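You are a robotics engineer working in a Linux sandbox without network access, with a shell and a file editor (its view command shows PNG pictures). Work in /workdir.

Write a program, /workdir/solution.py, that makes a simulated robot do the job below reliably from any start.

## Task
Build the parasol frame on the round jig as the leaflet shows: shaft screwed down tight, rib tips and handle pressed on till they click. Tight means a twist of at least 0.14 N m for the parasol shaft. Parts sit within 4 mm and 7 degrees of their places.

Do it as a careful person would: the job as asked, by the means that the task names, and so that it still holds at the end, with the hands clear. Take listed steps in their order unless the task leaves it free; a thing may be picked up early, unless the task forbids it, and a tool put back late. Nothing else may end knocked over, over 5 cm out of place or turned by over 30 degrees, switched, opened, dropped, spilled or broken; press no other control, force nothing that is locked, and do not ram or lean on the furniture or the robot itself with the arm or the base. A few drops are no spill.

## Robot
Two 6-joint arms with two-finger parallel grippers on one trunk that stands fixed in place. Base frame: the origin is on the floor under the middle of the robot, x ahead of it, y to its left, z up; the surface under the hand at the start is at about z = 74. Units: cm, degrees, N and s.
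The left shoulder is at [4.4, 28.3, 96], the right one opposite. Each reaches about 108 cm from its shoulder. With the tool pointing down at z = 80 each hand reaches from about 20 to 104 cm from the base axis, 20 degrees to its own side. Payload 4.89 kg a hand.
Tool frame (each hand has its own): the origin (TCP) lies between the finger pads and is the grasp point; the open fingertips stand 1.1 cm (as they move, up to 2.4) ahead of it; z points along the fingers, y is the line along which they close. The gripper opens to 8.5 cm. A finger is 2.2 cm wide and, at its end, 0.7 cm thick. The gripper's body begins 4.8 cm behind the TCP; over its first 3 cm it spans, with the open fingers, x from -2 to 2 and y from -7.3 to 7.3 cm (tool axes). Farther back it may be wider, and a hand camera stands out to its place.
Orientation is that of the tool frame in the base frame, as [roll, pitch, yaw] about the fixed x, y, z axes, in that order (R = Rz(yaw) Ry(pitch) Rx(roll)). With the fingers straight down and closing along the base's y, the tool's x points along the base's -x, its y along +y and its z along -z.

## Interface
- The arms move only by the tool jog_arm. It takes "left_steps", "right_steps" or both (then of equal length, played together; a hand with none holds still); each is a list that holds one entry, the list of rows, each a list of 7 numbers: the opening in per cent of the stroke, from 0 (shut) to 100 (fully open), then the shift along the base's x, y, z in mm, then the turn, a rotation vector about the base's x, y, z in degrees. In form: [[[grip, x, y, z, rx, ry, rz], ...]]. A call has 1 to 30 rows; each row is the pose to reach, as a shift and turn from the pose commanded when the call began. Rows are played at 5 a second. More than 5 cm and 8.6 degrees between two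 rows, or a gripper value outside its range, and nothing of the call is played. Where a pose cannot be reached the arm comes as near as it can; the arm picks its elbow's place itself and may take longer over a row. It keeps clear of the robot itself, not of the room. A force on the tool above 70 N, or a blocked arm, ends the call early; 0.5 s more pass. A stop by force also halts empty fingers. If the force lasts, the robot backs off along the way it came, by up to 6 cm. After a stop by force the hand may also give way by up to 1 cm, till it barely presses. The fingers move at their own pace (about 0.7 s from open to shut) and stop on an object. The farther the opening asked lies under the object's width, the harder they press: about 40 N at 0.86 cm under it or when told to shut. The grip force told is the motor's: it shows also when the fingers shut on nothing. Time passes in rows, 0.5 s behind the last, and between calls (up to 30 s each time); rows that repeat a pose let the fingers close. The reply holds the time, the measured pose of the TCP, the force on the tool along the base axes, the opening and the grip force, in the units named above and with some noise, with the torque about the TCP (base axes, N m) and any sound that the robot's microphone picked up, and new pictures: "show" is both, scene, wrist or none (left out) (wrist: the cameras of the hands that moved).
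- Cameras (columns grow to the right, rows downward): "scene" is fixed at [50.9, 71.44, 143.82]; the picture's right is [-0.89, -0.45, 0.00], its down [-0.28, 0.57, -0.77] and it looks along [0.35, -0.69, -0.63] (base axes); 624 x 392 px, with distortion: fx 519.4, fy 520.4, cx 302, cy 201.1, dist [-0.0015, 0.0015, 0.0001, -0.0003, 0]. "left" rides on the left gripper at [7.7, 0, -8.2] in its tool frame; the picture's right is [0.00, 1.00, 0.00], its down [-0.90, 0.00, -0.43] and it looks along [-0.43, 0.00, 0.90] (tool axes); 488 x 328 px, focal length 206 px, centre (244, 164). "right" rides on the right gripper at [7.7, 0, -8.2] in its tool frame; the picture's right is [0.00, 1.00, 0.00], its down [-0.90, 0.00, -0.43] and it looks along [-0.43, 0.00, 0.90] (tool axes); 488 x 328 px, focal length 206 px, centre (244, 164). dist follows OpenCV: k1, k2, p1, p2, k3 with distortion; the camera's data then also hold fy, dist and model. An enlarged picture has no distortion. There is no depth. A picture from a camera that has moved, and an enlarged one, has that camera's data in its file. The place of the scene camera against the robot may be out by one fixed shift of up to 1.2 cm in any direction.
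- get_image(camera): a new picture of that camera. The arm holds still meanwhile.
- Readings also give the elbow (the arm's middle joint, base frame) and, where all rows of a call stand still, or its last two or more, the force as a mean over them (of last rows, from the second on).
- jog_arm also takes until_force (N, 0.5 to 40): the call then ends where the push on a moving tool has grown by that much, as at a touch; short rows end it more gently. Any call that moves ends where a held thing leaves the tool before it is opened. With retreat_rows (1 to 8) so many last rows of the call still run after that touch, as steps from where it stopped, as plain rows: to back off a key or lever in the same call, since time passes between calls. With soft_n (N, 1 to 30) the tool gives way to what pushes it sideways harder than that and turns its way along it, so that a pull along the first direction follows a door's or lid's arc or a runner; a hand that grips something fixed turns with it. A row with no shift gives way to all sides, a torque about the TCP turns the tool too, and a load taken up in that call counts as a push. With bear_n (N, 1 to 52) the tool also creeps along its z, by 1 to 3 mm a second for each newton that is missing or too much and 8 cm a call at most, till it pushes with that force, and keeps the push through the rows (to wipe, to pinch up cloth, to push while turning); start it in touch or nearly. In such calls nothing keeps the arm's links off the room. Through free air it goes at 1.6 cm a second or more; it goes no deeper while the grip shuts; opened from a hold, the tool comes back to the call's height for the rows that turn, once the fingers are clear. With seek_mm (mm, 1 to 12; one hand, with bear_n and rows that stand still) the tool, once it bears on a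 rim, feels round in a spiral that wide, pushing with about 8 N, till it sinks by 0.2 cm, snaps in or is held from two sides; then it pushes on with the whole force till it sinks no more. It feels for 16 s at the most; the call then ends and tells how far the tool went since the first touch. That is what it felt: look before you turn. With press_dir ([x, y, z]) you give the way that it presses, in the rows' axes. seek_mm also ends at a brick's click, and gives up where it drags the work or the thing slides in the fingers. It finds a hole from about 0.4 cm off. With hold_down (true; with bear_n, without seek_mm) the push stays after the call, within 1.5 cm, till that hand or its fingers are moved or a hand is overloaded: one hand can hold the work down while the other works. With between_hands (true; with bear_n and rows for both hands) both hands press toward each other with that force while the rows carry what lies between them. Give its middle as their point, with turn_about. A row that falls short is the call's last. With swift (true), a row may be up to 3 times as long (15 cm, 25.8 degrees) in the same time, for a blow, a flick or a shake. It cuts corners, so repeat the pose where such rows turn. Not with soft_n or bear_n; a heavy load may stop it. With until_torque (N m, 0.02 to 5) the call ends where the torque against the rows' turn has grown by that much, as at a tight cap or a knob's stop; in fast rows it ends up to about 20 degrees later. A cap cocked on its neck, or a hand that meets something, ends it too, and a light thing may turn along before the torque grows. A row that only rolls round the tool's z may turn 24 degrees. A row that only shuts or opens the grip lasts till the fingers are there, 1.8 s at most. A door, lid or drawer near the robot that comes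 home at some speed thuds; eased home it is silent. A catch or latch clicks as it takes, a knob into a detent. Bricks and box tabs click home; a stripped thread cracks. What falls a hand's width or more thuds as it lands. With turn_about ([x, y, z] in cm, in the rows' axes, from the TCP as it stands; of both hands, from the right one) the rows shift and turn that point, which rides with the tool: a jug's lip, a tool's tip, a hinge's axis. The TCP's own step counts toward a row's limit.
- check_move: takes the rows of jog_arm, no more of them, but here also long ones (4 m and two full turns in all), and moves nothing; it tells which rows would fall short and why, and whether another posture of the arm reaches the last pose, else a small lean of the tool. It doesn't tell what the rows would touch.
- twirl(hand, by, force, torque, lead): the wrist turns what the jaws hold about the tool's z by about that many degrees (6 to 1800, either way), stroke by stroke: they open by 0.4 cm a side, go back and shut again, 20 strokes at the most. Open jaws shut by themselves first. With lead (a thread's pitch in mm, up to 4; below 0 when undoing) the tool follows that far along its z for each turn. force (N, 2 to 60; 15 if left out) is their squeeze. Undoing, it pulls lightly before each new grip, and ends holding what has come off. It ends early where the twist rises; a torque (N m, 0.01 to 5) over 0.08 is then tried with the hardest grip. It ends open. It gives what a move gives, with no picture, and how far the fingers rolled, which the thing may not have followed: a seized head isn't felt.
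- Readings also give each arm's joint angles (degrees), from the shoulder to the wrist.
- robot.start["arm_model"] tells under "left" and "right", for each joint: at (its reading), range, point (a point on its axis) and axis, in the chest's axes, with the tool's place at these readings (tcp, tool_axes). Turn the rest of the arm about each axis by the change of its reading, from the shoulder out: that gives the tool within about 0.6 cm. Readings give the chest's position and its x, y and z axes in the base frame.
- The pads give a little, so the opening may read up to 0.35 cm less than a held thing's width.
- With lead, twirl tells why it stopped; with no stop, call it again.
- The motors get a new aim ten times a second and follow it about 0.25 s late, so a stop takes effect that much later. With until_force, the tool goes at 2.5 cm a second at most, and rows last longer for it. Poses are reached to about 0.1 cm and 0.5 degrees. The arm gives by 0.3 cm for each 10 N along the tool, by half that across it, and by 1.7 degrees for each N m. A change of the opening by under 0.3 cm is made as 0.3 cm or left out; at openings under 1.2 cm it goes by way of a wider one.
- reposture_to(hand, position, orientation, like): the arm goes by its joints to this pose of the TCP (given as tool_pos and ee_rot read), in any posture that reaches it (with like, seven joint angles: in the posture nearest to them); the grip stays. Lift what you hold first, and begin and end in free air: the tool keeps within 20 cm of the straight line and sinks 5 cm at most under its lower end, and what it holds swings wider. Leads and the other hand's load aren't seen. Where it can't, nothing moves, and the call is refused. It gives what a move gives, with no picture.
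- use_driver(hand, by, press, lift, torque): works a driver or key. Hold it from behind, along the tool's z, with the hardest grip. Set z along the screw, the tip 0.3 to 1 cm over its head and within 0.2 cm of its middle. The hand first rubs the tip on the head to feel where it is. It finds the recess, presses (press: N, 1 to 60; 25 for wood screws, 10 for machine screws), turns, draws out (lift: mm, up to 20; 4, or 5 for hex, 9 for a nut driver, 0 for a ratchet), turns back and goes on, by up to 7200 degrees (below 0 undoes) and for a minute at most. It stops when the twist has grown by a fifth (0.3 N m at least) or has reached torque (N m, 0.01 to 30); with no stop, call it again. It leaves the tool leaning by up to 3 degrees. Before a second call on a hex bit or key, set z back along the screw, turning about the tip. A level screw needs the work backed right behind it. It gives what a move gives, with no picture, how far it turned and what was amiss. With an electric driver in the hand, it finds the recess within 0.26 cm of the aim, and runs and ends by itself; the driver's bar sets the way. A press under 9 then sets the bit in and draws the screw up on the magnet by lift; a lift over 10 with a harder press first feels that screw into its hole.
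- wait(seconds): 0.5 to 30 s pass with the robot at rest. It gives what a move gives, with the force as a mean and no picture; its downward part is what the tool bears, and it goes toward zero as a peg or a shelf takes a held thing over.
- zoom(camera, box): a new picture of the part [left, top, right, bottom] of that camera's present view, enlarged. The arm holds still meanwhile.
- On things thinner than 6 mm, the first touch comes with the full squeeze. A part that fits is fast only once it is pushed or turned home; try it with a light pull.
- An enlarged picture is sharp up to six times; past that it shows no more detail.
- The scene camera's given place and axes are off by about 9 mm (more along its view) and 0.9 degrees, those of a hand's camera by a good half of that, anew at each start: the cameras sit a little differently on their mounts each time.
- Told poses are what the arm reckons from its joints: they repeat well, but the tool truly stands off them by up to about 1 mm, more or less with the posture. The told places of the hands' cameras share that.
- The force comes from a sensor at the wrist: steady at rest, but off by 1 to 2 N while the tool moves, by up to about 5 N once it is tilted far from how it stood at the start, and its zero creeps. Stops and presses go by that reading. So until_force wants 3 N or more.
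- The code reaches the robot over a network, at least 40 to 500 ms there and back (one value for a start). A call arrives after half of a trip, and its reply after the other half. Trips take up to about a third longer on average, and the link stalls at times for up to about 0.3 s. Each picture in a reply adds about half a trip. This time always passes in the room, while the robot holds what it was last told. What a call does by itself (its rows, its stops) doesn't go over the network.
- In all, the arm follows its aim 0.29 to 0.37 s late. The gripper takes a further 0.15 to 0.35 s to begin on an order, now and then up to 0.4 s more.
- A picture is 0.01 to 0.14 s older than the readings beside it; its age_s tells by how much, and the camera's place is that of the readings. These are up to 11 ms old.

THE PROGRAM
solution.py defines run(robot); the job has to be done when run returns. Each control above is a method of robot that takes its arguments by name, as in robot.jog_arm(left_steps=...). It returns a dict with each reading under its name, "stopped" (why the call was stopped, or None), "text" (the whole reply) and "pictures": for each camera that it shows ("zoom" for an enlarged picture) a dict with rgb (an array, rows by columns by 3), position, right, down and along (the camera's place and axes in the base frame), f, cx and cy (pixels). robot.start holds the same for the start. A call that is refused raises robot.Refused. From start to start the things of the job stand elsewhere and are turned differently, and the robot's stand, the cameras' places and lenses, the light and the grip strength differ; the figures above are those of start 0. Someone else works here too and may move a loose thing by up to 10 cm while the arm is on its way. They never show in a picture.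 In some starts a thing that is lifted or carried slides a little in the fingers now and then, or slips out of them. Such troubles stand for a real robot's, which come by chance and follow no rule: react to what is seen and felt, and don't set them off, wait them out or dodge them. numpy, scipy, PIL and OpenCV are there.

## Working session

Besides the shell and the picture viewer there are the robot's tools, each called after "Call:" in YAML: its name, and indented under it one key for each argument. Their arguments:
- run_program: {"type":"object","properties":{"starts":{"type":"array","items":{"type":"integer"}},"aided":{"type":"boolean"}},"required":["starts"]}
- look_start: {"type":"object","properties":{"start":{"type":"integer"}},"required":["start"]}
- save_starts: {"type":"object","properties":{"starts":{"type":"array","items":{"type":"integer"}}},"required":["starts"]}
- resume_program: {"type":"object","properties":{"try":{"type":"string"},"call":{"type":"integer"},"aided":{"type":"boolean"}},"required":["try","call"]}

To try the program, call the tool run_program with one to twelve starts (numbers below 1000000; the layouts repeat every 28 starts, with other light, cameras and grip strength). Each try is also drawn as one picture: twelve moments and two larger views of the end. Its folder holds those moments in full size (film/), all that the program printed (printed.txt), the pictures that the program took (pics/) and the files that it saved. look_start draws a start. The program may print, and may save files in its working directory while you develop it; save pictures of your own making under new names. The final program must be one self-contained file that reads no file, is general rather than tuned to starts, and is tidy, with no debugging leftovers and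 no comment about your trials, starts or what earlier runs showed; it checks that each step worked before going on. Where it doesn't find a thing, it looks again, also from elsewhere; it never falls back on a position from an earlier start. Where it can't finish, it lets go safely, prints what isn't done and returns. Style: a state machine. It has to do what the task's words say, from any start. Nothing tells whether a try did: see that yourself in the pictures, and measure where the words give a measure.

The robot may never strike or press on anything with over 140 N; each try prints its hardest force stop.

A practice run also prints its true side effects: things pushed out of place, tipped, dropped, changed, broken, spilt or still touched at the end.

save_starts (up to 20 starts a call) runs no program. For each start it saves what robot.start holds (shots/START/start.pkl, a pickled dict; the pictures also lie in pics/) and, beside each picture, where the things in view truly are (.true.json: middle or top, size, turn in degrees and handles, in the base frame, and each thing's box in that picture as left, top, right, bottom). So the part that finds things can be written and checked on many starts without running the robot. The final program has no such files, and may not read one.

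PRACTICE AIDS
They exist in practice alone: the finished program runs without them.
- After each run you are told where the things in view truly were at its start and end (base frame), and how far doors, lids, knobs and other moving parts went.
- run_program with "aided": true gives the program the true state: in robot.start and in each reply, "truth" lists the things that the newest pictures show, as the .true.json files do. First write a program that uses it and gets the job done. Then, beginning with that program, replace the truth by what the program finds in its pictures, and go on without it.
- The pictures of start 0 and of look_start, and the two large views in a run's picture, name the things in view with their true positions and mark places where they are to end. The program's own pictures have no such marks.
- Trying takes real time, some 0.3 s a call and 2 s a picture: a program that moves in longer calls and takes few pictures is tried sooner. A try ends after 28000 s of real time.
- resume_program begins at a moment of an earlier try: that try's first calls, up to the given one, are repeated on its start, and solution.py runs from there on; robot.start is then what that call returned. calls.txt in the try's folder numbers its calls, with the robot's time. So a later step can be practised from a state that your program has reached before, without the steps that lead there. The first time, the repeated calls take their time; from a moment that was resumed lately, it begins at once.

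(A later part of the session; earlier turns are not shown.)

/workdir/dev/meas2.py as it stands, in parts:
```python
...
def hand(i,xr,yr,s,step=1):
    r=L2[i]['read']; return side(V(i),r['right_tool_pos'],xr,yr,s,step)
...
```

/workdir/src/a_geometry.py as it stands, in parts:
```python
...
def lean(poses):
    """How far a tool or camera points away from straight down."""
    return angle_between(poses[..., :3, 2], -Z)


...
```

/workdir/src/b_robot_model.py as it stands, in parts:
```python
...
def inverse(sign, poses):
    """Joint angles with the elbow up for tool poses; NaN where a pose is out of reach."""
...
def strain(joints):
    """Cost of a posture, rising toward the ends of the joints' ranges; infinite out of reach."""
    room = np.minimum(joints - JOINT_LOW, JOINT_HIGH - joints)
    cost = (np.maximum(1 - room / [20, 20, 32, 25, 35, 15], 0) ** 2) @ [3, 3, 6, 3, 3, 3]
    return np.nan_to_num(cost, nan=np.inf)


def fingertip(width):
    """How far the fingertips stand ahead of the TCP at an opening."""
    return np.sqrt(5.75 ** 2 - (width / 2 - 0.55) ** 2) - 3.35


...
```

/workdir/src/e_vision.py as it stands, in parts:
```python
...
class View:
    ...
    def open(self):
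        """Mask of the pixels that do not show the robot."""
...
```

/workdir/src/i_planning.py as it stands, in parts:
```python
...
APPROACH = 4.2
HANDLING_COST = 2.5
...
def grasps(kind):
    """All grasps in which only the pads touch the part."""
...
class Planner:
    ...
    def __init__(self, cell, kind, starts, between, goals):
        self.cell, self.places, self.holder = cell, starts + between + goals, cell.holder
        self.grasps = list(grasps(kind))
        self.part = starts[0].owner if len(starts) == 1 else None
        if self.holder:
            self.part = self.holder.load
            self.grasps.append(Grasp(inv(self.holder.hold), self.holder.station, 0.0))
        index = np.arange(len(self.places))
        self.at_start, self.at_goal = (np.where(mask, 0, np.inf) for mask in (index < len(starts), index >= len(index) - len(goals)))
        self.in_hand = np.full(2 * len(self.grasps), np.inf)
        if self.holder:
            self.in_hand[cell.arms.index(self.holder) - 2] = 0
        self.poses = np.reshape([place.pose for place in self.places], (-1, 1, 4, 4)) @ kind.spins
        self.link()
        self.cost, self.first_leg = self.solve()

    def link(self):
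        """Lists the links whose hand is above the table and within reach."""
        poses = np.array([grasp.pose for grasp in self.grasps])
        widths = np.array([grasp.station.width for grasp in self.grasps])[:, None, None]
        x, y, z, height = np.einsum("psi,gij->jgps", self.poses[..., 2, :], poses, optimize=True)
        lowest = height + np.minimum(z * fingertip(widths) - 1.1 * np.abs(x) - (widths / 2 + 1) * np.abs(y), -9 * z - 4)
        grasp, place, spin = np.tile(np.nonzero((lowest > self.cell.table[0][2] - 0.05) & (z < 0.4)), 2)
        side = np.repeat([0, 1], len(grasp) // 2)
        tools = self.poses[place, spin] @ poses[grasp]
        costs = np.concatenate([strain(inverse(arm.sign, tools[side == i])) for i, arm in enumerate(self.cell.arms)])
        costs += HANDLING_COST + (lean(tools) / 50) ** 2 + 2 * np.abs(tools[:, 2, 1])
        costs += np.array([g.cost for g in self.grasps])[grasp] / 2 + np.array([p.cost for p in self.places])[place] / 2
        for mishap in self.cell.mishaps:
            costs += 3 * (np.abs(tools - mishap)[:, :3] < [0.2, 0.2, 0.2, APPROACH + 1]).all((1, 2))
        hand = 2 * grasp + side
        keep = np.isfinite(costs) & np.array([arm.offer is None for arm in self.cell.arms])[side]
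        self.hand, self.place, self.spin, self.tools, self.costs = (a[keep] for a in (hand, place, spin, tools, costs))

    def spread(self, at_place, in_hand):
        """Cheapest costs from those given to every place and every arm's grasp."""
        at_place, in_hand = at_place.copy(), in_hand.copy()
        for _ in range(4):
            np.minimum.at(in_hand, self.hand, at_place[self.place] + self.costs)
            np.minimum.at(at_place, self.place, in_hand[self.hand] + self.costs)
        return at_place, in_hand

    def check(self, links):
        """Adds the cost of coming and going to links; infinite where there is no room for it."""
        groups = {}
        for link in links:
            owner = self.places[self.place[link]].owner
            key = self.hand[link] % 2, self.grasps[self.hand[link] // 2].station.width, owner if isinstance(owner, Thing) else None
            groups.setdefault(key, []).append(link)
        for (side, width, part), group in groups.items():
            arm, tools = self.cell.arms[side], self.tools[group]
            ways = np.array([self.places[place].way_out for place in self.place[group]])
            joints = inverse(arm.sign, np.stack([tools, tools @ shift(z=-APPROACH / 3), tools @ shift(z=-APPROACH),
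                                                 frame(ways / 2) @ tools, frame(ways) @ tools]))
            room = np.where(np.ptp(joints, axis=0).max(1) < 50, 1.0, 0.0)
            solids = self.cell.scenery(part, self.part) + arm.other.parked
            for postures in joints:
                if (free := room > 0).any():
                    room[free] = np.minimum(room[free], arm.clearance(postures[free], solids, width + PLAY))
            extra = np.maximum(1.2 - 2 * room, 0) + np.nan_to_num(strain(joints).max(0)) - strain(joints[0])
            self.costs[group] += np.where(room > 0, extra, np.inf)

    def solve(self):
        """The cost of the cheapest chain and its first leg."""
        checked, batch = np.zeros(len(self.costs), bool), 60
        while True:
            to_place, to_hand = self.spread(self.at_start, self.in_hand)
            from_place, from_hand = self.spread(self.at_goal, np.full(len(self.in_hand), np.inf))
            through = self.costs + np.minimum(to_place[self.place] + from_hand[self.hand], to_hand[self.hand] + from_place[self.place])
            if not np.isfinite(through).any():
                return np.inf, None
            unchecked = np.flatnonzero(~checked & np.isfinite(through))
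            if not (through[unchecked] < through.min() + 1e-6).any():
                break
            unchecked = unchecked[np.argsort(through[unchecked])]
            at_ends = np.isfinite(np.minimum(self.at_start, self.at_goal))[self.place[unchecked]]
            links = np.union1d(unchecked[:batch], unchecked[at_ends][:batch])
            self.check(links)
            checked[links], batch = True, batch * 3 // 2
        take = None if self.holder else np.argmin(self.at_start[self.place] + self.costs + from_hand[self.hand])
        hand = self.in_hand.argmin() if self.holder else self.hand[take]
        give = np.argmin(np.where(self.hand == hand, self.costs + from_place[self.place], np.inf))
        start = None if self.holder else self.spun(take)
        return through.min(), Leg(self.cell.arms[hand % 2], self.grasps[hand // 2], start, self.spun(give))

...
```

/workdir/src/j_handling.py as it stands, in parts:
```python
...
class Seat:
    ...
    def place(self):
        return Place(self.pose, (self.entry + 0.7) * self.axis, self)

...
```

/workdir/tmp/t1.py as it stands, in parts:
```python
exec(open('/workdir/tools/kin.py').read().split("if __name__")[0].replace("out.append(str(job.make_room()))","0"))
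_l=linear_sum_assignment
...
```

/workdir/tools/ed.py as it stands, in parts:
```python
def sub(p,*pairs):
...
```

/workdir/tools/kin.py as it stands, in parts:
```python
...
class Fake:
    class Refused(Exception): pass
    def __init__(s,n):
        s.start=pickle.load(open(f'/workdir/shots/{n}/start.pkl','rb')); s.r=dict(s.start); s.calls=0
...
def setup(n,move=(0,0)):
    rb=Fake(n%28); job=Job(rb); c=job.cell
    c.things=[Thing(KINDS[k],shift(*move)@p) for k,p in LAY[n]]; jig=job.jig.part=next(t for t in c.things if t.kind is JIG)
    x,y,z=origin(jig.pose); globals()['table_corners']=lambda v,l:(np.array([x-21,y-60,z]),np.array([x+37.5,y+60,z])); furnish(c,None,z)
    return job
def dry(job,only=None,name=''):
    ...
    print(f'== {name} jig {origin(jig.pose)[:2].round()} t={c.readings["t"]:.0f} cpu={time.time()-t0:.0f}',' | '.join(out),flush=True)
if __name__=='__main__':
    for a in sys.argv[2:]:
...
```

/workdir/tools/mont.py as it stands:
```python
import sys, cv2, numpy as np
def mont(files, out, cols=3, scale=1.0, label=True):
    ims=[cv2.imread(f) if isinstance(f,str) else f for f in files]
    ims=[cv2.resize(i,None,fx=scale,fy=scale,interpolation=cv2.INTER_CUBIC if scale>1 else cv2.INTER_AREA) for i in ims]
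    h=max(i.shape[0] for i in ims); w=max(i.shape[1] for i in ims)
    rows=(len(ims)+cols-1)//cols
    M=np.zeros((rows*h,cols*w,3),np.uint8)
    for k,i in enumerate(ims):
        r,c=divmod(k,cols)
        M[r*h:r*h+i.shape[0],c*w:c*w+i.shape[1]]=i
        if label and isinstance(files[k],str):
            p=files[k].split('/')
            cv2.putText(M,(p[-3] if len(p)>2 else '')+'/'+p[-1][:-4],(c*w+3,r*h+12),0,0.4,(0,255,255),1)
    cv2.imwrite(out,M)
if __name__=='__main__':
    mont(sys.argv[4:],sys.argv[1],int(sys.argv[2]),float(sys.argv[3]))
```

```bash
cd /workdir && cat dev/off.py; cat tools/tr; ls -la runs/016_start8 runs/016_start13 runs/016_start5 runs/016_start11 runs/019_start30 runs/019_start37; ls runs | tr '\n' ' '; df -h /workdir | tail -1; tail -5 runs/019_start30/printed.txt; tail -3 runs/019_start30/calls.txt
```

```text
import glob,pickle,sys,time,json
for f in sorted(glob.glob('/workdir/src/*.py')): exec(compile(open(f).read(),f,'exec'))
sys.path.insert(0,'/workdir/tools')
from mont import mont
np.set_printoptions(precision=2,suppress=True,linewidth=200)
KINDS={k.name:k for k in (JIG,*INVENTORY)}
def load(run):
    D=pickle.load(open(glob.glob(f'/workdir/runs/{run}/log.pkl')[-1],'rb')); V=[]
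    for l in D['log']:
        class Rb: start=dict(D['start'],**l['read'])
        c=Cell(Rb); v=View(l,Lens(*l['lens']),c.left.solids+c.right.solids); v.tag=l['tag']; v.side=l['side']; v.read=l['read']; v.cell=c
        v.things=[Thing(KINDS[n],p) for n,p in l['things'] if n in KINDS]; V.append(v)
    return D,V
def show(v,gs=(),s=1,reach=.2,label=''):
    im=cv2.resize((255*np.clip(v.rgb[...,::-1]/230,0,1)**.8).astype('u1'),None,fx=s,fy=s,interpolation=cv2.INTER_CUBIC)
    for g in gs:
        if isinstance(g,Thing): g=Guess(g.kind,g.pose,RESTING,around=[x for t in gs if t is not g for x in moved(t.pose,t.kind.solids)])
        P,F,O,_=g.edges(v,np.zeros(3),reach)
        for p,f,o in zip(P,F,O):
            cv2.circle(im,tuple(np.round((v.pixels(p)+.5)*s-.5).astype(int).tolist()),1 if s>1 else 0,(0,255,255) if o==o else (255,0,255),-1)
            if o==o and s>1: cv2.circle(im,tuple(np.round((v.pixels(p+o*f)+.5)*s-.5).astype(int).tolist()),0,(255,255,0))
    if v.pose[2,1]>0: im=im[::-1,::-1].copy()
    cv2.putText(im,label,(3,14*s),0,.5*s,(255,255,255),s)
    return im
def six(M): return np.r_[origin(M),rotation_vector(M[:3,:3])]
def truths(n):
    T={}
    for f in glob.glob(f'/workdir/shots/{n%28}/pics/*.true.json'):
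        for t in json.load(open(f))['things']: T[t['name'],tuple(t['centre'])]=t
    return list(T.values())
#!/bin/bash
# tr RUN from to : trace lines between call numbers
python3 - "$@" <<'P'
import sys,re,glob
run,a,b=sys.argv[1],int(sys.argv[2]),int(sys.argv[3]); n=0; mode=sys.argv[4] if len(sys.argv)>4 else ''
for l in open(glob.glob(f'/workdir/runs/{run}/trace.txt')[0]):
    m=re.match(r'     (\d+) ',l) or re.match(r'[A-Z_]+ call (\d+)',l)
    if m: n=int(m.group(1))
    if a<=n<=b:
        if 's' in mode and (l.startswith('     ') or l.startswith('PLAN') or 'fit jig' in l): continue
        if 'm' not in mode: l=re.sub(r' M \[.*?\]','',l)
        l=re.sub(r'  +',' ',l.rstrip()).replace(',','').replace('0.','.') if 0 else re.sub(r'(?<![\d])0\.','.',re.sub(r'  +',' ',l.rstrip()).replace(',',''))
        print(l[:150])
P
runs/016_start11:
total 19268
drwxr-xr-x  2 agent agent     4096 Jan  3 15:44 .
drwxr-xr-x 50 agent agent     4096 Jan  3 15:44 ..
-rw-r--r--  1 agent agent     1329 Jan  1  1970 calls.txt
-rw-r--r--  1 agent agent  1501785 Jan  1  1970 film.png
-rw-r--r--  1 agent agent 18150493 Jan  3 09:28 log.pkl
-rw-r--r--  1 agent agent      256 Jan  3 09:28 printed.txt
-rw-r--r--  1 agent agent    54908 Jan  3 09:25 solution.py

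runs/016_start13:
total 19256
drwxr-xr-x  2 agent agent     4096 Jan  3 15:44 .
drwxr-xr-x 50 agent agent     4096 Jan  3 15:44 ..
-rw-r--r--  1 agent agent     1317 Jan  1  1970 calls.txt
-rw-r--r--  1 agent agent  1486891 Jan  1  1970 film.png
-rw-r--r--  1 agent agent 18150583 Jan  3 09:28 log.pkl
-rw-r--r--  1 agent agent      250 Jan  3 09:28 printed.txt
-rw-r--r--  1 agent agent    54908 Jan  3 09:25 solution.py

runs/016_start5:
total 19124
drwxr-xr-x  2 agent agent     4096 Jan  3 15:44 .
drwxr-xr-x 50 agent agent     4096 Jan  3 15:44 ..
-rw-r--r--  1 agent agent     1328 Jan  1  1970 calls.txt
-rw-r--r--  1 agent agent  1355566 Jan  1  1970 film.png
-rw-r--r--  1 agent agent 18150278 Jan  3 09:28 log.pkl
-rw-r--r--  1 agent agent      247 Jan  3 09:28 printed.txt
-rw-r--r--  1 agent agent    54908 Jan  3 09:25 solution.py

runs/016_start8:
total 19228
drwxr-xr-x  2 agent agent     4096 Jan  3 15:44 .
drwxr-xr-x 50 agent agent     4096 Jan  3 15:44 ..
-rw-r--r--  1 agent agent     1348 Jan  1  1970 calls.txt
-rw-r--r--  1 agent agent  1461944 Jan  1  1970 film.png
-rw-r--r--  1 agent agent 18150465 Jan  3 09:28 log.pkl
-rw-r--r--  1 agent agent      250 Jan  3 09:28 printed.txt
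-rw-r--r--  1 agent agent    54908 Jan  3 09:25 solution.py

runs/019_start30:
total 1456
drwxr-xr-x  2 agent agent    4096 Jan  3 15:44 .
drwxr-xr-x 50 agent agent    4096 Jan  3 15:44 ..
-rw-r--r--  1 agent agent    2078 Jan  1  1970 calls.txt
-rw-r--r--  1 agent agent 1371766 Jan  1  1970 film.png
-rw-r--r--  1 agent agent       0 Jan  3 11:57 printed.txt
-rw-r--r--  1 agent agent  104505 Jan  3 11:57 solution.py

runs/019_start37:
total 1588
drwxr-xr-x  2 agent agent    4096 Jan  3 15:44 .
drwxr-xr-x 50 agent agent    4096 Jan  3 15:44 ..
-rw-r--r--  1 agent agent    4714 Jan  1  1970 calls.txt
-rw-r--r--  1 agent agent 1498431 Jan  1  1970 film.png
-rw-r--r--  1 agent agent      46 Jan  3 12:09 printed.txt
-rw-r--r--  1 agent agent  104505 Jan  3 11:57 solution.py
002_start0 003_start0 004_start0 005_start0 006_start0 006_start1 006_start2 006_start8 007_start0 008_start0 009_start0 010_start0 011_start0 012_start0 013_start0 014_start0 015_start4 016_start0 016_start11 016_start13 016_start5 016_start8 016_start9 017_start0 018_start1 018_start10 018_start11 018_start12 018_start13 018_start2 018_start3 018_start4 018_start5 018_start6 018_start7 018_start8 019_start28 019_start29 019_start30 019_start32 019_start33 019_start34 019_start35 019_start36 019_start37 019_start38 019_start39 019_start41 /dev/vda        252G  1.8G   80G   3% /
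112 306.9 s jog_arm
113 307.2 s get_image
114 307.5 s zoom
```

```bash
cd /workdir && cat > tmp/mem1.py <<'E'
import sys; sys.argv=['x']
src=open('/workdir/tools/kin.py').read().replace("if __name__=='__main__':","if 0:")
exec(src)
import tracemalloc,resource
print('base rss',resource.getrusage(0).ru_maxrss/1e3)
tracemalloc.start()
PK={}
def wrap(cls,name):
    f=getattr(cls,name)
    def g(self,*a,**k):
        tracemalloc.reset_peak(); t=time.process_time(); r=f(self,*a,**k); p=tracemalloc.get_traced_memory()[1]/1e6
        key=name+(' '+a[1].name if name=='__init__' else ''); o=PK.get(key,(0,0)); PK[key]=(max(o[0],round(p)),max(o[1],round(time.process_time()-t,1))); return r
    setattr(cls,name,g)
wrap(Planner,'__init__'); wrap(Arm,'route'); wrap(Arm,'face')
dry(setup(2),None,'2')
print(PK); print('rss',resource.getrusage(0).ru_maxrss/1e3)
E
time python3 tmp/mem1.py
```

```text
base rss 96.916
The parasol frame is built.
== 2 jig [82. -9.] t=999 cpu=169 rown:r1 0>0 e55 176 | rib:l2 30>30 e44 -30 | rib:r2 20>20 e52 -90 | rib:r2 20>20 e61 30 | rib:l2 10>10 e40 -150 | rib:l2 10>10 e45 90 | rib:l3 0>0 e48 150 | disc:r0 0>0 e55 -4 | haft:r2 10>10 e59 -4 | nner:r0 30>30 e81 -4 | ndle:r0 33>33 e43 table | ndle:l0 27>60 e69 -4 |  tip:r1 1>1 e46 table |  tip:r0 1>26 e50 -30 |  tip:r1 1>1 e52 table |  tip:l0 1>37 e41 30 |  tip:r1 1>1 e46 table |  tip:r0 1>22 e63 -90 |  tip:r1 1>1 e46 table |  tip:r0 1>22 e41 90 |  tip:r1 1>1 e46 table |  tip:r0 1>22 e74 -150 |  tip:r1 15>1 e45 table |  tip:r0 1>22 e66 150
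{'__init__ crown': (499, 2.7), 'route': (17, 3.4), 'face': (17, 1.4), '__init__ rib': (23, 6.7), '__init__ keeper disc': (25, 0.7), '__init__ shaft': (31, 0.8), '__init__ runner': (163, 1.1), '__init__ handle': (211, 15.0), '__init__ rib tip': (148, 31.6)}
rss 607.168
real	2m49.736s
user	4m1.198s
sys	0m2.689s
```

```bash
cd /workdir && cat tools/e tools/ed.py && tools/e <<'E'
sub('i_','''        self.poses = np.reshape([place.pose for place in self.places], (-1, 1, 4, 4)) @ kind.spins
        self.link()
        self.cost, self.first_leg = self.solve()
''','''        self.poses = np.reshape([place.pose for place in self.places], (-1, 1, 4, 4)) @ kind.spins
        self.grips, self.widths, self.fees = map(np.array, zip(*((g.pose, g.station.width, g.cost) for g in self.grasps)))
        links = [self.links(place, side) for place in index for side, arm in enumerate(cell.arms) if arm.offer is None]
        self.hand, self.place, self.spin, self.costs = map(np.concatenate, zip(*links))
        self.cost, self.first_leg = self.solve()
''')
s=open('/workdir/src/i_planning.py').read()
a=s.index('    def link(self):'); b=s.index('    def spread(self')
s=s[:a]+'''    def links(self, place, side):
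        """The links of one place and one arm whose hand is above the table and within reach."""
        x, y, z, height = (self.poses[place, :, 2] @ self.grips).transpose(2, 0, 1)
        widths = self.widths[:, None]
        lowest = height + np.minimum(z * fingertip(widths) - 1.1 * np.abs(x) - (widths / 2 + 1) * np.abs(y), -9 * z - 4)
        grasp, spin = np.nonzero((lowest > self.cell.table[0][2] - 0.05) & (z < 0.4))
        tools = self.poses[place, spin] @ self.grips[grasp]
        costs = strain(inverse(self.cell.arms[side].sign, tools)) + (lean(tools) / 50) ** 2 + 2 * np.abs(tools[:, 2, 1])
        costs += HANDLING_COST + (self.fees[grasp] + self.places[place].cost) / 2
        for mishap in self.cell.mishaps:
            costs += 3 * (np.abs(tools - mishap)[:, :3] < [0.2, 0.2, 0.2, APPROACH + 1]).all((1, 2))
        keep = np.isfinite(costs)
        return 2 * grasp[keep] + side, np.full(keep.sum(), place), spin[keep], costs[keep]

'''+s[b:]
open('/workdir/src/i_planning.py','w').write(s)
sub('i_','''            key = self.hand[link] % 2, self.grasps[self.hand[link] // 2].station.width, owner if isinstance(owner, Thing) else None
            groups.setdefault(key, []).append(link)
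        for (side, width, part), group in groups.items():
            arm, tools = self.cell.arms[side], self.tools[group]
''','''            key = self.hand[link] % 2, self.widths[self.hand[link] // 2], owner if isinstance(owner, Thing) else None
            groups.setdefault(key, []).append(link)
        for (side, width, part), group in groups.items():
            arm = self.cell.arms[side]
            tools = self.poses[self.place[group], self.spin[group]] @ self.grips[self.hand[group] // 2]
''','''            checked[links], batch = True, batch * 3 // 2''','''            checked[links], batch = True, min(batch * 3 // 2, 1000)''')
E
time python3 tmp/mem1.py
```

```text
#!/bin/bash
(echo "import sys; sys.path.insert(0,'/workdir/tools'); from ed import sub"; cat) | python3 -
def sub(p,*pairs):
    import glob
    p=glob.glob('/workdir/src/'+p+'*')[0] if not p.startswith('/') else p; s=open(p).read()
    for a,b in zip(pairs[::2],pairs[1::2]):
        if isinstance(a,tuple):
            assert s.count(a[0])==1,(a[0],s.count(a[0])); i=s.index(a[0]); j=s.index(a[1],i+1) if a[1] else len(s); s=s[:i]+b+s[j:]
        else:
            assert s.count(a)==1,(a,s.count(a)); s=s.replace(a,b)
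    open(p,'w').write(s)
base rss 97.02
The parasol frame is built.
== 2 jig [82. -9.] t=999 cpu=148 rown:r1 0>0 e55 176 | rib:l2 30>30 e44 -30 | rib:r2 20>20 e52 -90 | rib:r2 20>20 e61 30 | rib:l2 10>10 e40 -150 | rib:l2 10>10 e45 90 | rib:l3 0>0 e48 150 | disc:r0 0>0 e55 -4 | haft:r2 10>10 e59 -4 | nner:r0 30>30 e81 -4 | ndle:r0 33>33 e43 table | ndle:l0 27>60 e69 -4 |  tip:r1 1>1 e46 table |  tip:r0 1>26 e50 -30 |  tip:r1 1>1 e52 table |  tip:l0 1>37 e41 30 |  tip:r1 1>1 e46 table |  tip:r0 1>22 e63 -90 |  tip:r1 1>1 e46 table |  tip:r0 1>22 e41 90 |  tip:r1 1>1 e46 table |  tip:r0 1>22 e74 -150 |  tip:r1 15>1 e45 table |  tip:r0 1>22 e66 150
{'__init__ crown': (49, 2.2), 'route': (17, 3.2), 'face': (17, 1.3), '__init__ rib': (7, 6.2), '__init__ keeper disc': (8, 0.6), '__init__ shaft': (12, 0.7), '__init__ runner': (18, 1.0), '__init__ handle': (60, 10.1), '__init__ rib tip': (54, 20.0)}
rss 177.732
real	2m28.929s
user	3m12.534s
sys	0m1.383s
```

```bash
cd /workdir && for n in 28 29 32 33 36 39 41; do echo "=== $n"; cut -c1-140 runs/019_start$n/printed.txt; done
```

```text
=== 28
inject rib [91.  1. 87.] 115
INSERT: injected
PLAN: a rib is not in sight
PICK: the rib is not where it was seen
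PLAN: no grasp brings the rib to its place
PLAN: no grasp brings the rib to its place
PLAN: no grasp brings the rib to its place
PLAN: no grasp brings the rib to its place
PLAN: no grasp brings the rib to its place
Not done: rib, rib, rib, rib, rib, rib, keeper disc, shaft, runner, handle, rib tip, rib tip, rib tip, rib tip, rib tip, rib tip, tightening
t 1107.7 calls 422 cpu 261
=== 29
inject rib [85. -5. 86.] 176
INSERT: injected
CHECK: the rib is not seen in its place
inject rib tip [ 71. -32.  79.] 643
SET_DOWN: injected
The parasol frame is built.
t 2296.3 calls 865 cpu 284
=== 32
PICK: the keeper disc is not where it was seen
The parasol frame is built.
t 2020.8 calls 759 cpu 199
=== 33
PICK: the crown is not where it was seen
PICK: the rib has left the fingers
inject rib [76. 10. 87.] 321
INSERT: injected
CHECK: the rib is not seen in its place
SET_DOWN: the right arm stopped on its way: stopped in row 13 (right hand): the held thing left the tool; the commanded pose is now the meas
SET_DOWN: the right arm stopped on its way: stopped in row 7 (right hand): the held thing left the tool; the commanded pose is now the measu
PLAN: a rib tip is not in sight
inject rib tip [ 75. -37.  80.] 947
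INSERT: injected
SET_DOWN: the right arm stopped on its way: stopped in row 6 (right hand): the held thing left the tool; the commanded pose is now the measu
The parasol frame is built.
t 3091.1 calls 1157 cpu 364
=== 36
inject keeper disc [86. -2. 87.] 266
INSERT: injected
INSERT: the keeper disc does not go in
INSERT: the keeper disc does not go in
inject handle [ 69. -17.  82.] 525
INSERT: injected
The parasol frame is built.
t 2551.2 calls 902 cpu 240
=== 39
PICK: the rib has left the fingers
inject keeper disc [ 91. -21.  86.] 325
INSERT: injected
PLAN: a keeper disc is not in sight
PLAN: a keeper disc is not in sight
PLAN: a keeper disc is not in sight
PLAN: no grasp brings the keeper disc to its place
PLAN: a keeper disc is not in sight
PLAN: no grasp brings the keeper disc to its place
PLAN: a keeper disc is not in sight
Not done: keeper disc, shaft, runner, handle, rib tip, rib tip, rib tip, rib tip, rib tip, rib tip, tightening the shaft
t 1852.4 calls 629 cpu 302
=== 41
inject rib [89. 26. 85.] 214
INSERT: injected
inject rib tip [ 80. -21.  80.] 607
INSERT: injected
The parasol frame is built.
t 2488.3 calls 830 cpu 238
```

```bash
cd /workdir && echo 29; tools/tr 019_start29 170 290 s | cut -c1-130 | head -70; echo; echo 33; tools/tr 019_start33 315 440 s | cut -c1-130| head -70
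```

```text
29
INSERT call 174 t 491.4
 !! injected
RECOVER call 178 t 501.4
SURVEY call 179 t 503.3
 found rib (array([ 85.28 -14.85 75.43]) 'flat' np.float64(90.0))
 leg right rib w .52 c 5.2 lean 10.0 86.0 [84.83 -6.82 75.42] [80.67 -5.06 77.9 ]
PICK call 221 t 579.6
 fit rib sup .82 seen .81 d [-.34 .01 -.26 .02 -.49 .02]
INSERT call 227 t 622.7
 fit rib sup .51 seen 1.02 d [ .02 .12 -.08 .18 -.24 -.41]
 fit crown sup .78 seen .62 d [ .03 .02 .01 -.1 .08 -.06]
 fit rib sup .51 seen 1.01 d [ .17 .19 -.22 .3 -.68 -.47]
 fit rib sup .52 seen 1.05 d [ .05 .1 -.17 .17 -.39 -.15]
 hold d [ .02 .12 -.08 .18 -.24 -.41]
CHECK call 235 t 648.5
 fit rib sup .83 seen 1.78 d [ .11 -.11 .16 .19 1.33 .26]
 !! the rib is not seen in its place
RECOVER call 239 t 652.6
SURVEY call 239 t 652.6
 found leaflet None
 found rib (array([73.61 -9.02 80.75]) 'stray' np.float64(3.0))
 leg left rib w .4 c 0 lean 3.0 .0 [80.29 -5.14 78.53] [80.67 -5.06 77.9 ]
PICK call 283 t 740.5
 fit rib sup .92 seen .84 d [-.16 -.06 -.01 -.01 -. .07]
INSERT call 289 t 784.4

33
 fit rib sup .93 seen .76 d [ .03 -.01 -. -.04 -. -.08]
INSERT call 319 t 908.7
 !! injected
RECOVER call 323 t 917.5
SURVEY call 324 t 919.5
 leg right rib w .4 c 0 lean 1.0 .0 [65.84 9.49 75.38] [80.64 -8.04 77.85]
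PICK call 368 t 1011.4
 fit rib sup .80 seen .79 d [ .1 .24 -. .01 -.03 -2.63]
INSERT call 373 t 1044.7
 fit rib sup .33 seen .96 d [ . -.01 -.02 .01 -.2 -.09]
 fit crown sup .95 seen .91 d [ .01 -. . .02 -.2 .59]
 fit rib sup .40 seen .97 d [-.27 .01 -.39 -.01 -2.07 -.24]
 fit rib sup .61 seen .75 d [ .07 -.02 -.12 -.06 -.73 -.04]
 hold d [ 1.51 -.02 -1.04 -.11 -11.31 -.09]
 leg right rib w .4 c .0 lean None 11.0 None [80.64 -8.04 77.85]
INSERT call 378 t 1060.0
 fit rib sup .63 seen .85 d [ . -.05 . -.06 -.11 .18]
 fit crown sup .95 seen .96 d [ .01 . -. -.01 -.18 -.25]
 fit rib sup .67 seen .82 d [ .27 -.05 .07 -.12 -.23 .21]
 fit rib sup .86 seen .68 d [ .47 -.03 .05 -.09 -.62 .02]
 hold d [ . -.05 . -.06 -.11 .18]
CHECK call 385 t 1091.2
 fit rib sup .40 seen 1.57 d [-.1 -.05 .26 -.04 .19 .45]
 !! the rib is not seen in its place
RECOVER call 389 t 1095.6
SURVEY call 389 t 1095.6
 found rib (array([72.54 -3.33 80.8 ]) 'stray' np.float64(14.0))
 leg right rib w .4 c 0 lean 5.0 10.0 [79.47 -7.35 80.13] [83.72 -9.82 77.85]
PICK call 432 t 1183.6
 fit rib sup .93 seen .85 d [ .13 .05 .03 -.02 -.01 -.1 ]
INSERT call 437 t 1224.4
```

```bash
cd /workdir && grep -n '!!' runs/019_start33/trace.txt | cut -c1-100; python3 - <<'E'
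import re
for run in ('33','39'):
    L=open(f'/workdir/runs/019_start{run}/trace.txt').read().split('\n')
    for i,l in enumerate(L):
        if '!!' in l and ('left the' in l):
            print('-----',run)
            for x in L[i-11:i+1]: print(re.sub(r'  +',' ',re.sub(r' M \[.*?\]','',x)).replace(',','')[:140])
E
```

```text
139:  !! the crown is not where it was seen
370:  !! the rib has left the fingers
431:  !! injected
522:  !! the rib is not seen in its place
976:  !! the right arm stopped on its way: stopped in row 13 (right hand): the held thing left the t
1100:  !! the right arm stopped on its way: stopped in row 7 (right hand): the held thing left the t
1155:  !! a rib tip is not in sight
1277:  !! injected
1464:  !! the right arm stopped on its way: stopped in row 6 (right hand): the held thing left the t
----- 33
PLAN call 263 t 723.8
 leg right rib w 0.4 c 0 lean 0.0 0.0 [64.94 15.88 75.41] [83.72 -9.82 77.85]
PICK call 263 t 723.8
 264 l 20 [42.01 30.05 106.02] F [0.4 -0.1 0.8] w 1.29 0.1 
 265 r 6 [82.2 -15.31 87.2] F [0.5 0.5 0.4] w 1.29 0.0 
 266 r 19 [69.68 16.65 82.12] F [0.0 0.6 0.1] w 1.29 0.1 
 267 zoom right pic 104
 fit rib sup 0.95 seen 0.77 d [ 0.05 -0.08 -0. -0.03 0. 0.17]
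 268 r 12 uf [69.75 16.57 77.8] F [0.6 0.4 0.3] w 1.29 0.0 
 269 r 3 [69.75 16.56 77.81] F [0.3 0.6 0.1] w 0.41 40.9 
 270 r 9 uf [69.74 16.54 80.84] F [0.2 1.0 -0.6] w 0.0 37.5 stopped in row 7 (right hand): the held thing left the tool; the comma
 !! the rib has left the fingers
----- 33
 715 r 15 [70.89 -46.23 81.6] F [0.8 1.3 0.3] w 3.4 0.1 
 716 zoom right pic 229
 fit rib tip sup 0.99 seen 1.00 d [-0.05 -0.03 0.06 0.01 0.52 -0.01]
 fit rib tip sup 0.79 seen 1.00 d [-0. -0.01 0.04 0.01 0.57 0.01]
 717 r 11 uf [71.04 -46.17 77.63] F [0.7 0.7 0.6] w 3.4 0.1 
 718 r 15 uf [71.04 -46.17 77.13] F [0.6 1.2 0.8] w 3.4 0.1 stopped in row 13 (right hand): the force on the tool changed by as mu
 719 r 3 [71.06 -46.19 77.2] F [1.1 1.1 0.1] w 3.4 0.0 
 720 r 3 [71.08 -46.2 77.21] F [1.0 0.8 0.7] w 2.55 17.2 
 721 r 9 uf [71.05 -46.18 80.67] F [0.7 1.7 -0.4] w 2.55 17.1 
SET_DOWN call 721 t 2050.8
 722 r 13 [67.42 -22.6 79.98] F [1.0 0.8 -0.4] w 2.26 0.2 stopped in row 13 (right hand): the held thing left the tool; the comm
 !! the right arm stopped on its way: stopped in row 13 (right hand): the held thing left the tool; the commanded pose is now the measured o
----- 33
 808 zoom right pic 261
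 fit rib tip sup 0.98 seen 1.00 d [-0.01 -0.04 0.02 0.01 0.18 0. ]
 fit rib tip sup 0.79 seen 1.00 d [-0. -0.02 0.04 0.01 0.56 -0.01]
 809 r 11 uf [70.65 -37.24 77.69] F [1.2 1.5 0.3] w 3.44 0.1 
 810 r 15 uf [70.68 -37.25 77.12] F [0.6 1.6 0.3] w 3.44 0.0 stopped in row 12 (right hand): the force on the tool changed by as mu
 811 r 3 [70.68 -37.25 77.23] F [1.0 1.5 0.1] w 3.44 0.2 
 812 r 3 [70.69 -37.27 77.24] F [0.4 0.7 3.3] w 2.55 17.9 
 813 r 9 uf [70.61 -37.23 80.64] F [0.4 1.4 0.0] w 2.55 17.9 
SET_DOWN call 813 t 2280.7
 814 r 14 [87.43 -33.59 82.05] F [0.8 2.0 -0.1] w 2.55 17.6 
 815 r 7 [91.49 -28.48 79.87] F [0.2 0.4 0.3] w 2.11 0.1 stopped in row 7 (right hand): the held thing left the tool; the comma
 !! the right arm stopped on its way: stopped in row 7 (right hand): the held thing left the tool; the commanded pose is now the measured on
----- 33
 1078 zoom right pic 358
 fit rib tip sup 0.96 seen 1.00 d [ 0.06 -0.05 0.02 0.01 0.34 0. ]
 fit rib tip sup 0.77 seen 1.00 d [ 0. -0.02 0.04 0.01 0.31 -0. ]
 1079 r 11 uf [70.18 -30.96 77.66] F [0.7 1.2 0.2] w 3.4 0.0 
 1080 r 15 uf [70.18 -30.96 77.13] F [0.2 0.8 1.7] w 3.4 0.1 stopped in row 12 (right hand): the force on the tool changed by as mu
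 1081 r 3 [70.17 -30.98 77.23] F [0.2 0.8 1.2] w 3.4 0.1 
 1082 r 3 [70.17 -30.98 77.23] F [0.2 0.8 1.2] w 2.55 17.4 
 1083 r 9 uf [70.18 -30.97 80.73] F [0.5 0.9 -0.3] w 2.55 17.8 
SET_DOWN call 1083 t 2921.5
 1084 r 8 [75.18 -35.86 83.42] F [1.3 0.8 -0.6] w 2.55 17.3 
 1085 r 11 [85.89 -35.62 81.73] F [0.4 1.8 0.2] w 2.26 0.0 stopped in row 6 (right hand): the held thing left the tool; the comma
 !! the right arm stopped on its way: stopped in row 6 (right hand): the held thing left the tool; the commanded pose is now the measured on
----- 39
 leg right rib w 0.4 c 0 lean 10.0 10.0 [73.66 16.29 75.35] [ 85.66 -14.89 77.82]
PICK call 242 t 696.4
 243 l 28 [42.03 30.01 106.04] F [-0.4 -0.2 -0.5] w 1.28 0.1 
 244 r 10 [79.33 7.43 84.07] F [1.1 -0.8 -0.3] w 1.28 0.2 
 245 r 8 [77.45 16.01 81.98] F [1.2 -0.5 -0.3] w 1.28 0.0 
 246 zoom right pic 82
 fit rib sup 0.94 seen 0.71 d [-0.16 -0.07 0. -0.01 -0. 0.2 ]
 247 r 12 uf [78.13 15.79 77.75] F [0.8 0.0 -0.4] w 1.28 0.1 
 248 r 3 [78.11 15.89 77.78] F [0.7 -0.3 -0.1] w 1.28 0.0 
 249 r 3 [78.11 15.89 77.78] F [0.7 -0.4 -0.3] w 0.35 46.1 
 250 r 9 uf [78.07 15.9 81.28] F [1.1 -0.3 -0.2] w 0.0 40.8 stopped in row 9 (right hand): the held thing left the tool; the comma
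 !! the rib has left the fingers
```

```bash
cd /workdir && for d in runs/018_* runs/017_*; do echo "== $d: $(cut -c1-75 $d/printed.txt | tr '\n' '|' | cut -c1-420)"; done; echo; tools/tr 019_start28 110 430 s | cut -c1-140 | grep -v RECOVER | head -60
```

```text
== runs/018_start1: The parasol frame is built.|t 1723.3 calls 702 cpu 127|
== runs/018_start10: PICK: the crown is not where it was seen|INSERT: the rib is not seen in the fingers as it was taken|INSERT: the rib is not seen in the fingers as it was taken|The parasol frame is built.|t 2195.1 calls 816 cpu 165|
== runs/018_start11: INSERT: the rib is not seen in the fingers as it was taken|INSERT: the rib is not seen in the fingers as it was taken|INSERT: the rib is not seen in the fingers as it was taken|INSERT: the rib is not seen in the fingers as it was taken|INSERT: the rib is not seen in the fingers as it was taken|INSERT: the rib is not seen in the fingers as it was taken|INSERT: the rib is not seen in the fingers as it was taken|INSERT:
== runs/018_start12: The parasol frame is built.|t 1743.8 calls 716 cpu 140|
== runs/018_start13: The parasol frame is built.|t 2041.9 calls 723 cpu 126|
== runs/018_start2: INSERT: the right arm stopped on its way: stopped in row 15 (right hand): t|INSERT: the rib does not go in|INSERT: the rib does not go in|INSERT: the rib does not go in|INSERT: the rib does not go in|INSERT: the rib does not go in|INSERT: the rib does not go in|INSERT: the rib does not go in|PLAN: no grasp brings the rib to its place|Not done: rib, rib, rib, rib, rib, rib, keeper disc, shaft, runner, handle,|t 1028.6
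== runs/018_start3: PICK: the crown is not where it was seen|The parasol frame is built.|t 1913.3 calls 792 cpu 183|
== runs/018_start4: MAKE_ROOM: no hand has room to slide the leaflet back|PLAN: no grasp brings the rib to its place|PLAN: no grasp brings the rib to its place|PLAN: no grasp brings the rib to its place|PLAN: no grasp brings the rib to its place|PLAN: no grasp brings the rib to its place|PLAN: no grasp brings the rib to its place|PLAN: no grasp brings the rib to its place|PLAN: no grasp brings the rib to its place|Not done: rib, keeper 
== runs/018_start5: The parasol frame is built.|t 1792.3 calls 759 cpu 112|
== runs/018_start6: The parasol frame is built.|t 1847.0 calls 669 cpu 107|
== runs/018_start7: INSERT: the rib does not go in|PICK: the runner is not where it was seen|The parasol frame is built.|t 1850.1 calls 759 cpu 132|
== runs/018_start8: PICK: the rib tip is not where it was seen|The parasol frame is built.|t 1926.4 calls 826 cpu 118|
== runs/017_start0: INSERT: the rib does not go in|INSERT: the rib does not go in|INSERT: the rib does not go in|INSERT: the rib tip does not go in|PICK: the right arm has no free way to [ 68. -34.  82.]|The parasol frame is built.|t 2089.2 calls 915 cpu 105|

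INSERT call 113 t 315.7
 !! injected
SURVEY call 118 t 326.6
 found rib None
 !! a rib is not in sight
SURVEY call 161 t 397.5
 found leaflet None
 found rib (array([97.43 -2.75 77.63]) 'stray' np.float64(96.0))
 leg left rib w .4 c 3.3 lean 48.0 50.0 [98.72 -6.38 70.57] [82.18 2.75 77.84]
PICK call 203 t 514.4
 fit rib sup .21 seen .65 d [ -.05 -.7 1.11 -19.01 4.75 2.1 ]
 !! the rib is not where it was seen
SURVEY call 210 t 554.2
 found rib (array([110.84 -16.81 80.77]) 'stray' np.float64(98.0))
 !! no grasp brings the rib to its place
SURVEY call 252 t 630.4
 found rib (array([92.19 1.92 75.43]) 'flat' np.float64(90.0))
 !! no grasp brings the rib to its place
SURVEY call 295 t 714.4
 found rib (array([109.84 -17.26 78.29]) 'stray' np.float64(158.0))
 !! no grasp brings the rib to its place
SURVEY call 337 t 856.0
 found rib (array([92.22 1.91 75.39]) 'flat' np.float64(90.0))
 !! no grasp brings the rib to its place
SURVEY call 378 t 967.7
 found rib (array([92.22 1.88 75.45]) 'flat' np.float64(90.0))
 !! no grasp brings the rib to its place
FINISH call 421 t 1081.2
```

View /workdir/runs/019_start28/film.png

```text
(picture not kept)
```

```bash
cd /workdir && tools/tr 019_start39 320 700 s | cut -c1-140 | grep -v "RECOVER\|SURVEY" | head -24; echo; tools/tr 019_start36 262 400 s | cut -c1-140 | grep -v "RECOVER\|fit jig" | head -64; grep -c OFFER runs/019_start*/trace.txt; grep -m1 "stopped on its way" runs/018_start2/printed.txt
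```

```text
INSERT call 324 t 1009.4
 !! injected
 found leaflet None
 found keeper disc None
 !! a keeper disc is not in sight
 found keeper disc None
 !! a keeper disc is not in sight
 found leaflet None
 found keeper disc None
 !! a keeper disc is not in sight
 found keeper disc (array([108.35 -24.36 83.17]) 'stray' np.float64(115.0))
 !! no grasp brings the keeper disc to its place
 found keeper disc None
 !! a keeper disc is not in sight
 found keeper disc (array([ 88.23 -22.75 78.09]) 'stray' np.float64(87.0))
 !! no grasp brings the keeper disc to its place
 found keeper disc None
 !! a keeper disc is not in sight
FINISH call 628 t 1824.0

INSERT call 264 t 774.5
 !! injected
SURVEY call 269 t 786.4
 found keeper disc (array([86.26 -2.16 79.84]) 'stray' np.float64(3.0))
 leg right keeper disc w 4.8 c .8 lean 17.0 20.0 [86.28 -2.2 78.97] [87.32 .95 78.97]
PICK call 317 t 929.5
 fit keeper disc sup .83 seen 1.00 d [ .11 . .06 -.02 -.18 -. ]
INSERT call 325 t 972.7
 fit keeper disc sup .81 seen 1.34 d [-.01 .01 .02 .05 -1.14 .02]
 fit crown sup .86 seen 1.23 d [-. -.02 . -.24 -.11 -.51]
 fit keeper disc sup .85 seen 1.33 d [-.12 .02 .07 -.03 -1.1 -.01]
 fit keeper disc sup .85 seen 1.33 d [ .03 .04 -.01 -.04 .22 -.01]
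 hold d [-.12 .02 .07 -.03 -1.1 -.01]
 fit keeper disc sup .78 seen 1.16 d [-.01 . -.01 .13 -.02 .04]
 fit crown sup .90 seen 1.09 d [ .02 -. .01 -.15 .08 .28]
 fit keeper disc sup .78 seen 1.17 d [-.02 . -.02 .17 -. .06]
 fit keeper disc sup .79 seen 1.13 d [. .02 .01 .29 .42 .09]
 hold d [-.02 . -.02 .17 -. .06]
 fit keeper disc sup .80 seen 1.33 d [ .01 .01 .01 -.05 .1 -.02]
 fit crown sup .85 seen 1.19 d [-.05 -. . -.22 -.23 -.46]
 fit keeper disc sup .82 seen 1.33 d [ .05 .01 .01 -.03 .03 -.01]
 fit keeper disc sup .82 seen 1.34 d [ .06 .03 .01 -.08 .27 -.03]
 hold d [ .01 .01 .01 -.05 .1 -.02]
 !! the keeper disc does not go in
 leg right keeper disc w 4.8 c .0 lean None 19.0 None [87.26 1. 78.98]
INSERT call 364 t 1071.6
 fit keeper disc sup .47 seen 1.39 d [ .01 -.01 .03 -.01 -.01 -. ]
 fit crown sup .86 seen 1.19 d [-.01 -.05 -.01 .05 -.21 -.57]
 fit keeper disc sup .48 seen 1.38 d [ .19 . -.02 .07 -.73 .03]
 fit keeper disc sup .49 seen 1.39 d [-.08 .02 .03 -.09 .47 -.03]
 hold d [ .01 -.01 .03 -.01 -.01 -. ]
 fit keeper disc sup .55 seen 1.37 d [. .03 . .03 .1 .01]
 fit crown sup .78 seen 1.13 d [ .05 -.01 .01 .01 .03 -.17]
 fit keeper disc sup .54 seen 1.38 d [ .23 .06 -.11 .19 -.77 .06]
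 fit keeper disc sup .54 seen 1.38 d [ .13 .08 -.07 .19 -.37 .06]
 hold d [ .23 .06 -.11 .19 -.77 .06]
 fit keeper disc sup .53 seen 1.39 d [-. -.01 -. .03 -.21 .01]
 fit crown sup .82 seen 1.21 d [ .02 . . -.13 -.06 .2 ]
 fit keeper disc sup .52 seen 1.39 d [-.06 -.02 .02 -.01 -.09 -. ]
 fit keeper disc sup .51 seen 1.39 d [-.23 -.01 .44 .06 1.2 .01]
 hold d [-. -.01 -. .03 -.21 .01]
runs/019_start28/trace.txt:0
runs/019_start29/trace.txt:0
runs/019_start32/trace.txt:0
runs/019_start33/trace.txt:0
runs/019_start36/trace.txt:0
runs/019_start39/trace.txt:0
runs/019_start41/trace.txt:0
INSERT: the right arm stopped on its way: stopped in row 15 (right hand): the held thing left the tool; the commanded pose is now the measured one
```

View /workdir/runs/019_start39/film.png

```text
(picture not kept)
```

```bash
cd /workdir && tools/tr 019_start36 317 440 | cut -c1-112 | grep -v "fit jig\|fit crown\|zoom" | grep -v "^ [0-9]* l " | awk 'NR<=34 || /INSERT|CHECK|!!|hold d/' | head -70; grep -n "keeper" runs/019_start32/trace.txt | head
```

```text
 found keeper disc (array([86.26 -2.16 79.84]) 'stray' np.float64(3.0))
PLAN call 317 t 929.5
 leg right keeper disc w 4.8 c .8 lean 17.0 20.0 [86.28 -2.2 78.97] [87.32 .95 78.97]
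PICK call 317 t 929.5
 318 r 30 [86.36 -3.87 85.15] F [.8 .0 .0] w 5.78 .0
 319 r 1 [86.37 -3.89 85.17] F [.6 .3 .0] w 5.78 .0
 fit keeper disc sup .83 seen 1.00 d [ .11 . .06 -.02 -.18 -. ]
 321 r 12 uf [86.27 -2.65 81.28] F [.0 .5 -.4] w 5.78 .0
 322 r 14 uf [86.23 -2.6 80.94] F [.4 1.0 .8] w 5.78 .2 stopped in row 10 (right hand): the force on the tool ch
 323 r 3 [86.23 -2.59 81.06] F [-.1 .9 -.2] w 5.78 .2
 324 r 3 [86.22 -2.57 81.09] F [.1 .4 .5] w 4.79 37.1
 325 r 9 uf [86.23 -2.6 84.6] F [-.2 1.4 -.9] w 4.79 37.2
INSERT call 325 t 972.7
 326 r 7 [85.0 -3.43 86.69] F [.4 1.5 -.6] w 4.79 36.8
 327 r 22 [88.19 2.66 87.54] F [-.5 -.7 -1.1] w 4.79 36.8
 328 r 6 [86.78 1.19 83.84] F [-.3 .7 .3] w 4.79 37.3
 fit keeper disc sup .81 seen 1.34 d [-.01 .01 .02 .05 -1.14 .02]
 fit keeper disc sup .85 seen 1.33 d [-.12 .02 .07 -.03 -1.1 -.01]
 fit keeper disc sup .85 seen 1.33 d [ .03 .04 -.01 -.04 .22 -.01]
 hold d [-.12 .02 .07 -.03 -1.1 -.01]
 332 r 3 [86.87 1.12 83.92] F [-.6 .2 -.7] w 4.79 36.7
 333 r 24 uf [87.0 1.17 81.37] F [-.2 .4 1.8] w 4.79 36.5
 334 r 9 uf [86.91 1.15 81.36] F [.1 .2 1.8] w 4.79 37.1 stopped in row 5 (right hand): the force on the tool ch
 335 r 7 uf [86.93 1.19 83.79] F [-.4 .7 -.9] w 4.79 37.8
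 336 r 3 [86.7 .99 83.85] F [-.6 .5 -.9] w 4.79 36.7
 337 r 23 uf [86.77 1.06 81.36] F [.4 .5 .6] w 4.79 36.7
 338 r 8 uf [86.76 1.07 81.32] F [.3 1.0 .5] w 4.79 37.5 stopped in row 5 (right hand): the force on the tool ch
 339 r 8 uf [86.7 1.0 83.85] F [-.3 .5 -1.4] w 4.79 37.1
 340 r 3 [87.15 1.11 83.87] F [-1.1 -.4 -.2] w 4.79 37.4
 341 r 23 uf [87.08 1.1 81.41] F [-2.0 .6 1.0] w 4.79 37.2
 342 r 9 uf [87.05 1.11 81.36] F [-1.8 .4 .4] w 4.79 37.4 stopped in row 4 (right hand): the force on the tool c
 343 r 7 uf [87.11 1.02 83.9] F [-.2 -.6 -.7] w 4.79 37.2
 fit keeper disc sup .78 seen 1.16 d [-.01 . -.01 .13 -.02 .04]
 fit keeper disc sup .78 seen 1.17 d [-.02 . -.02 .17 -. .06]
 hold d [-.02 . -.02 .17 -. .06]
 hold d [ .01 .01 .01 -.05 .1 -.02]
 !! the keeper disc does not go in
INSERT call 364 t 1071.6
 hold d [ .01 -.01 .03 -.01 -.01 -. ]
 hold d [ .23 .06 -.11 .19 -.77 .06]
 hold d [-. -.01 -. .03 -.21 .01]
 !! the keeper disc does not go in
INSERT call 401 t 1168.6
 hold d [-.01 -.05 .03 -.1 .01 -.03]
CHECK call 411 t 1199.2
INSERT call 423 t 1227.8
 hold d [ .03 -. .02 .01 -.16 . ]
CHECK call 429 t 1245.4
387:  leg right keeper disc w 4.8 c 1.5 lean 20.0 21.0 [ 96.12 -53.05  73.92] [92.15 -3.97 78.99]
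393:  fit keeper disc sup 0.00 seen 1.00 d [ 0.  0. -0. -0. -0. -0.]
394:  !! the keeper disc is not where it was seen
440:  found keeper disc (array([ 90.2 , -53.17,  74.78]), 'flat', np.float64(0.0))
442:  leg right keeper disc w 4.8 c 1.5 lean 20.0 21.0 [ 90.2  -53.18  73.91] [92.15 -3.97 78.99]
446:  fit keeper disc sup 0.98 seen 1.00 d [ 0.15  0.07  0.09  0.   -0.24  0.  ]
460:  fit keeper disc sup 0.49 seen 1.33 d [ 0.    0.02 -0.   -0.05 -0.07 -0.02]
463:  fit keeper disc sup 0.51 seen 1.32 d [ 0.01  0.03 -0.01 -0.09 -0.15 -0.03]
464:  fit keeper disc sup 0.52 seen 1.34 d [-0.13  0.02  0.04  0.16  0.49  0.06]
474:  fit keeper disc sup 0.79 seen 1.94 d [-0.11 -0.01 -0.05 -0.01  0.02  0.  ]
```

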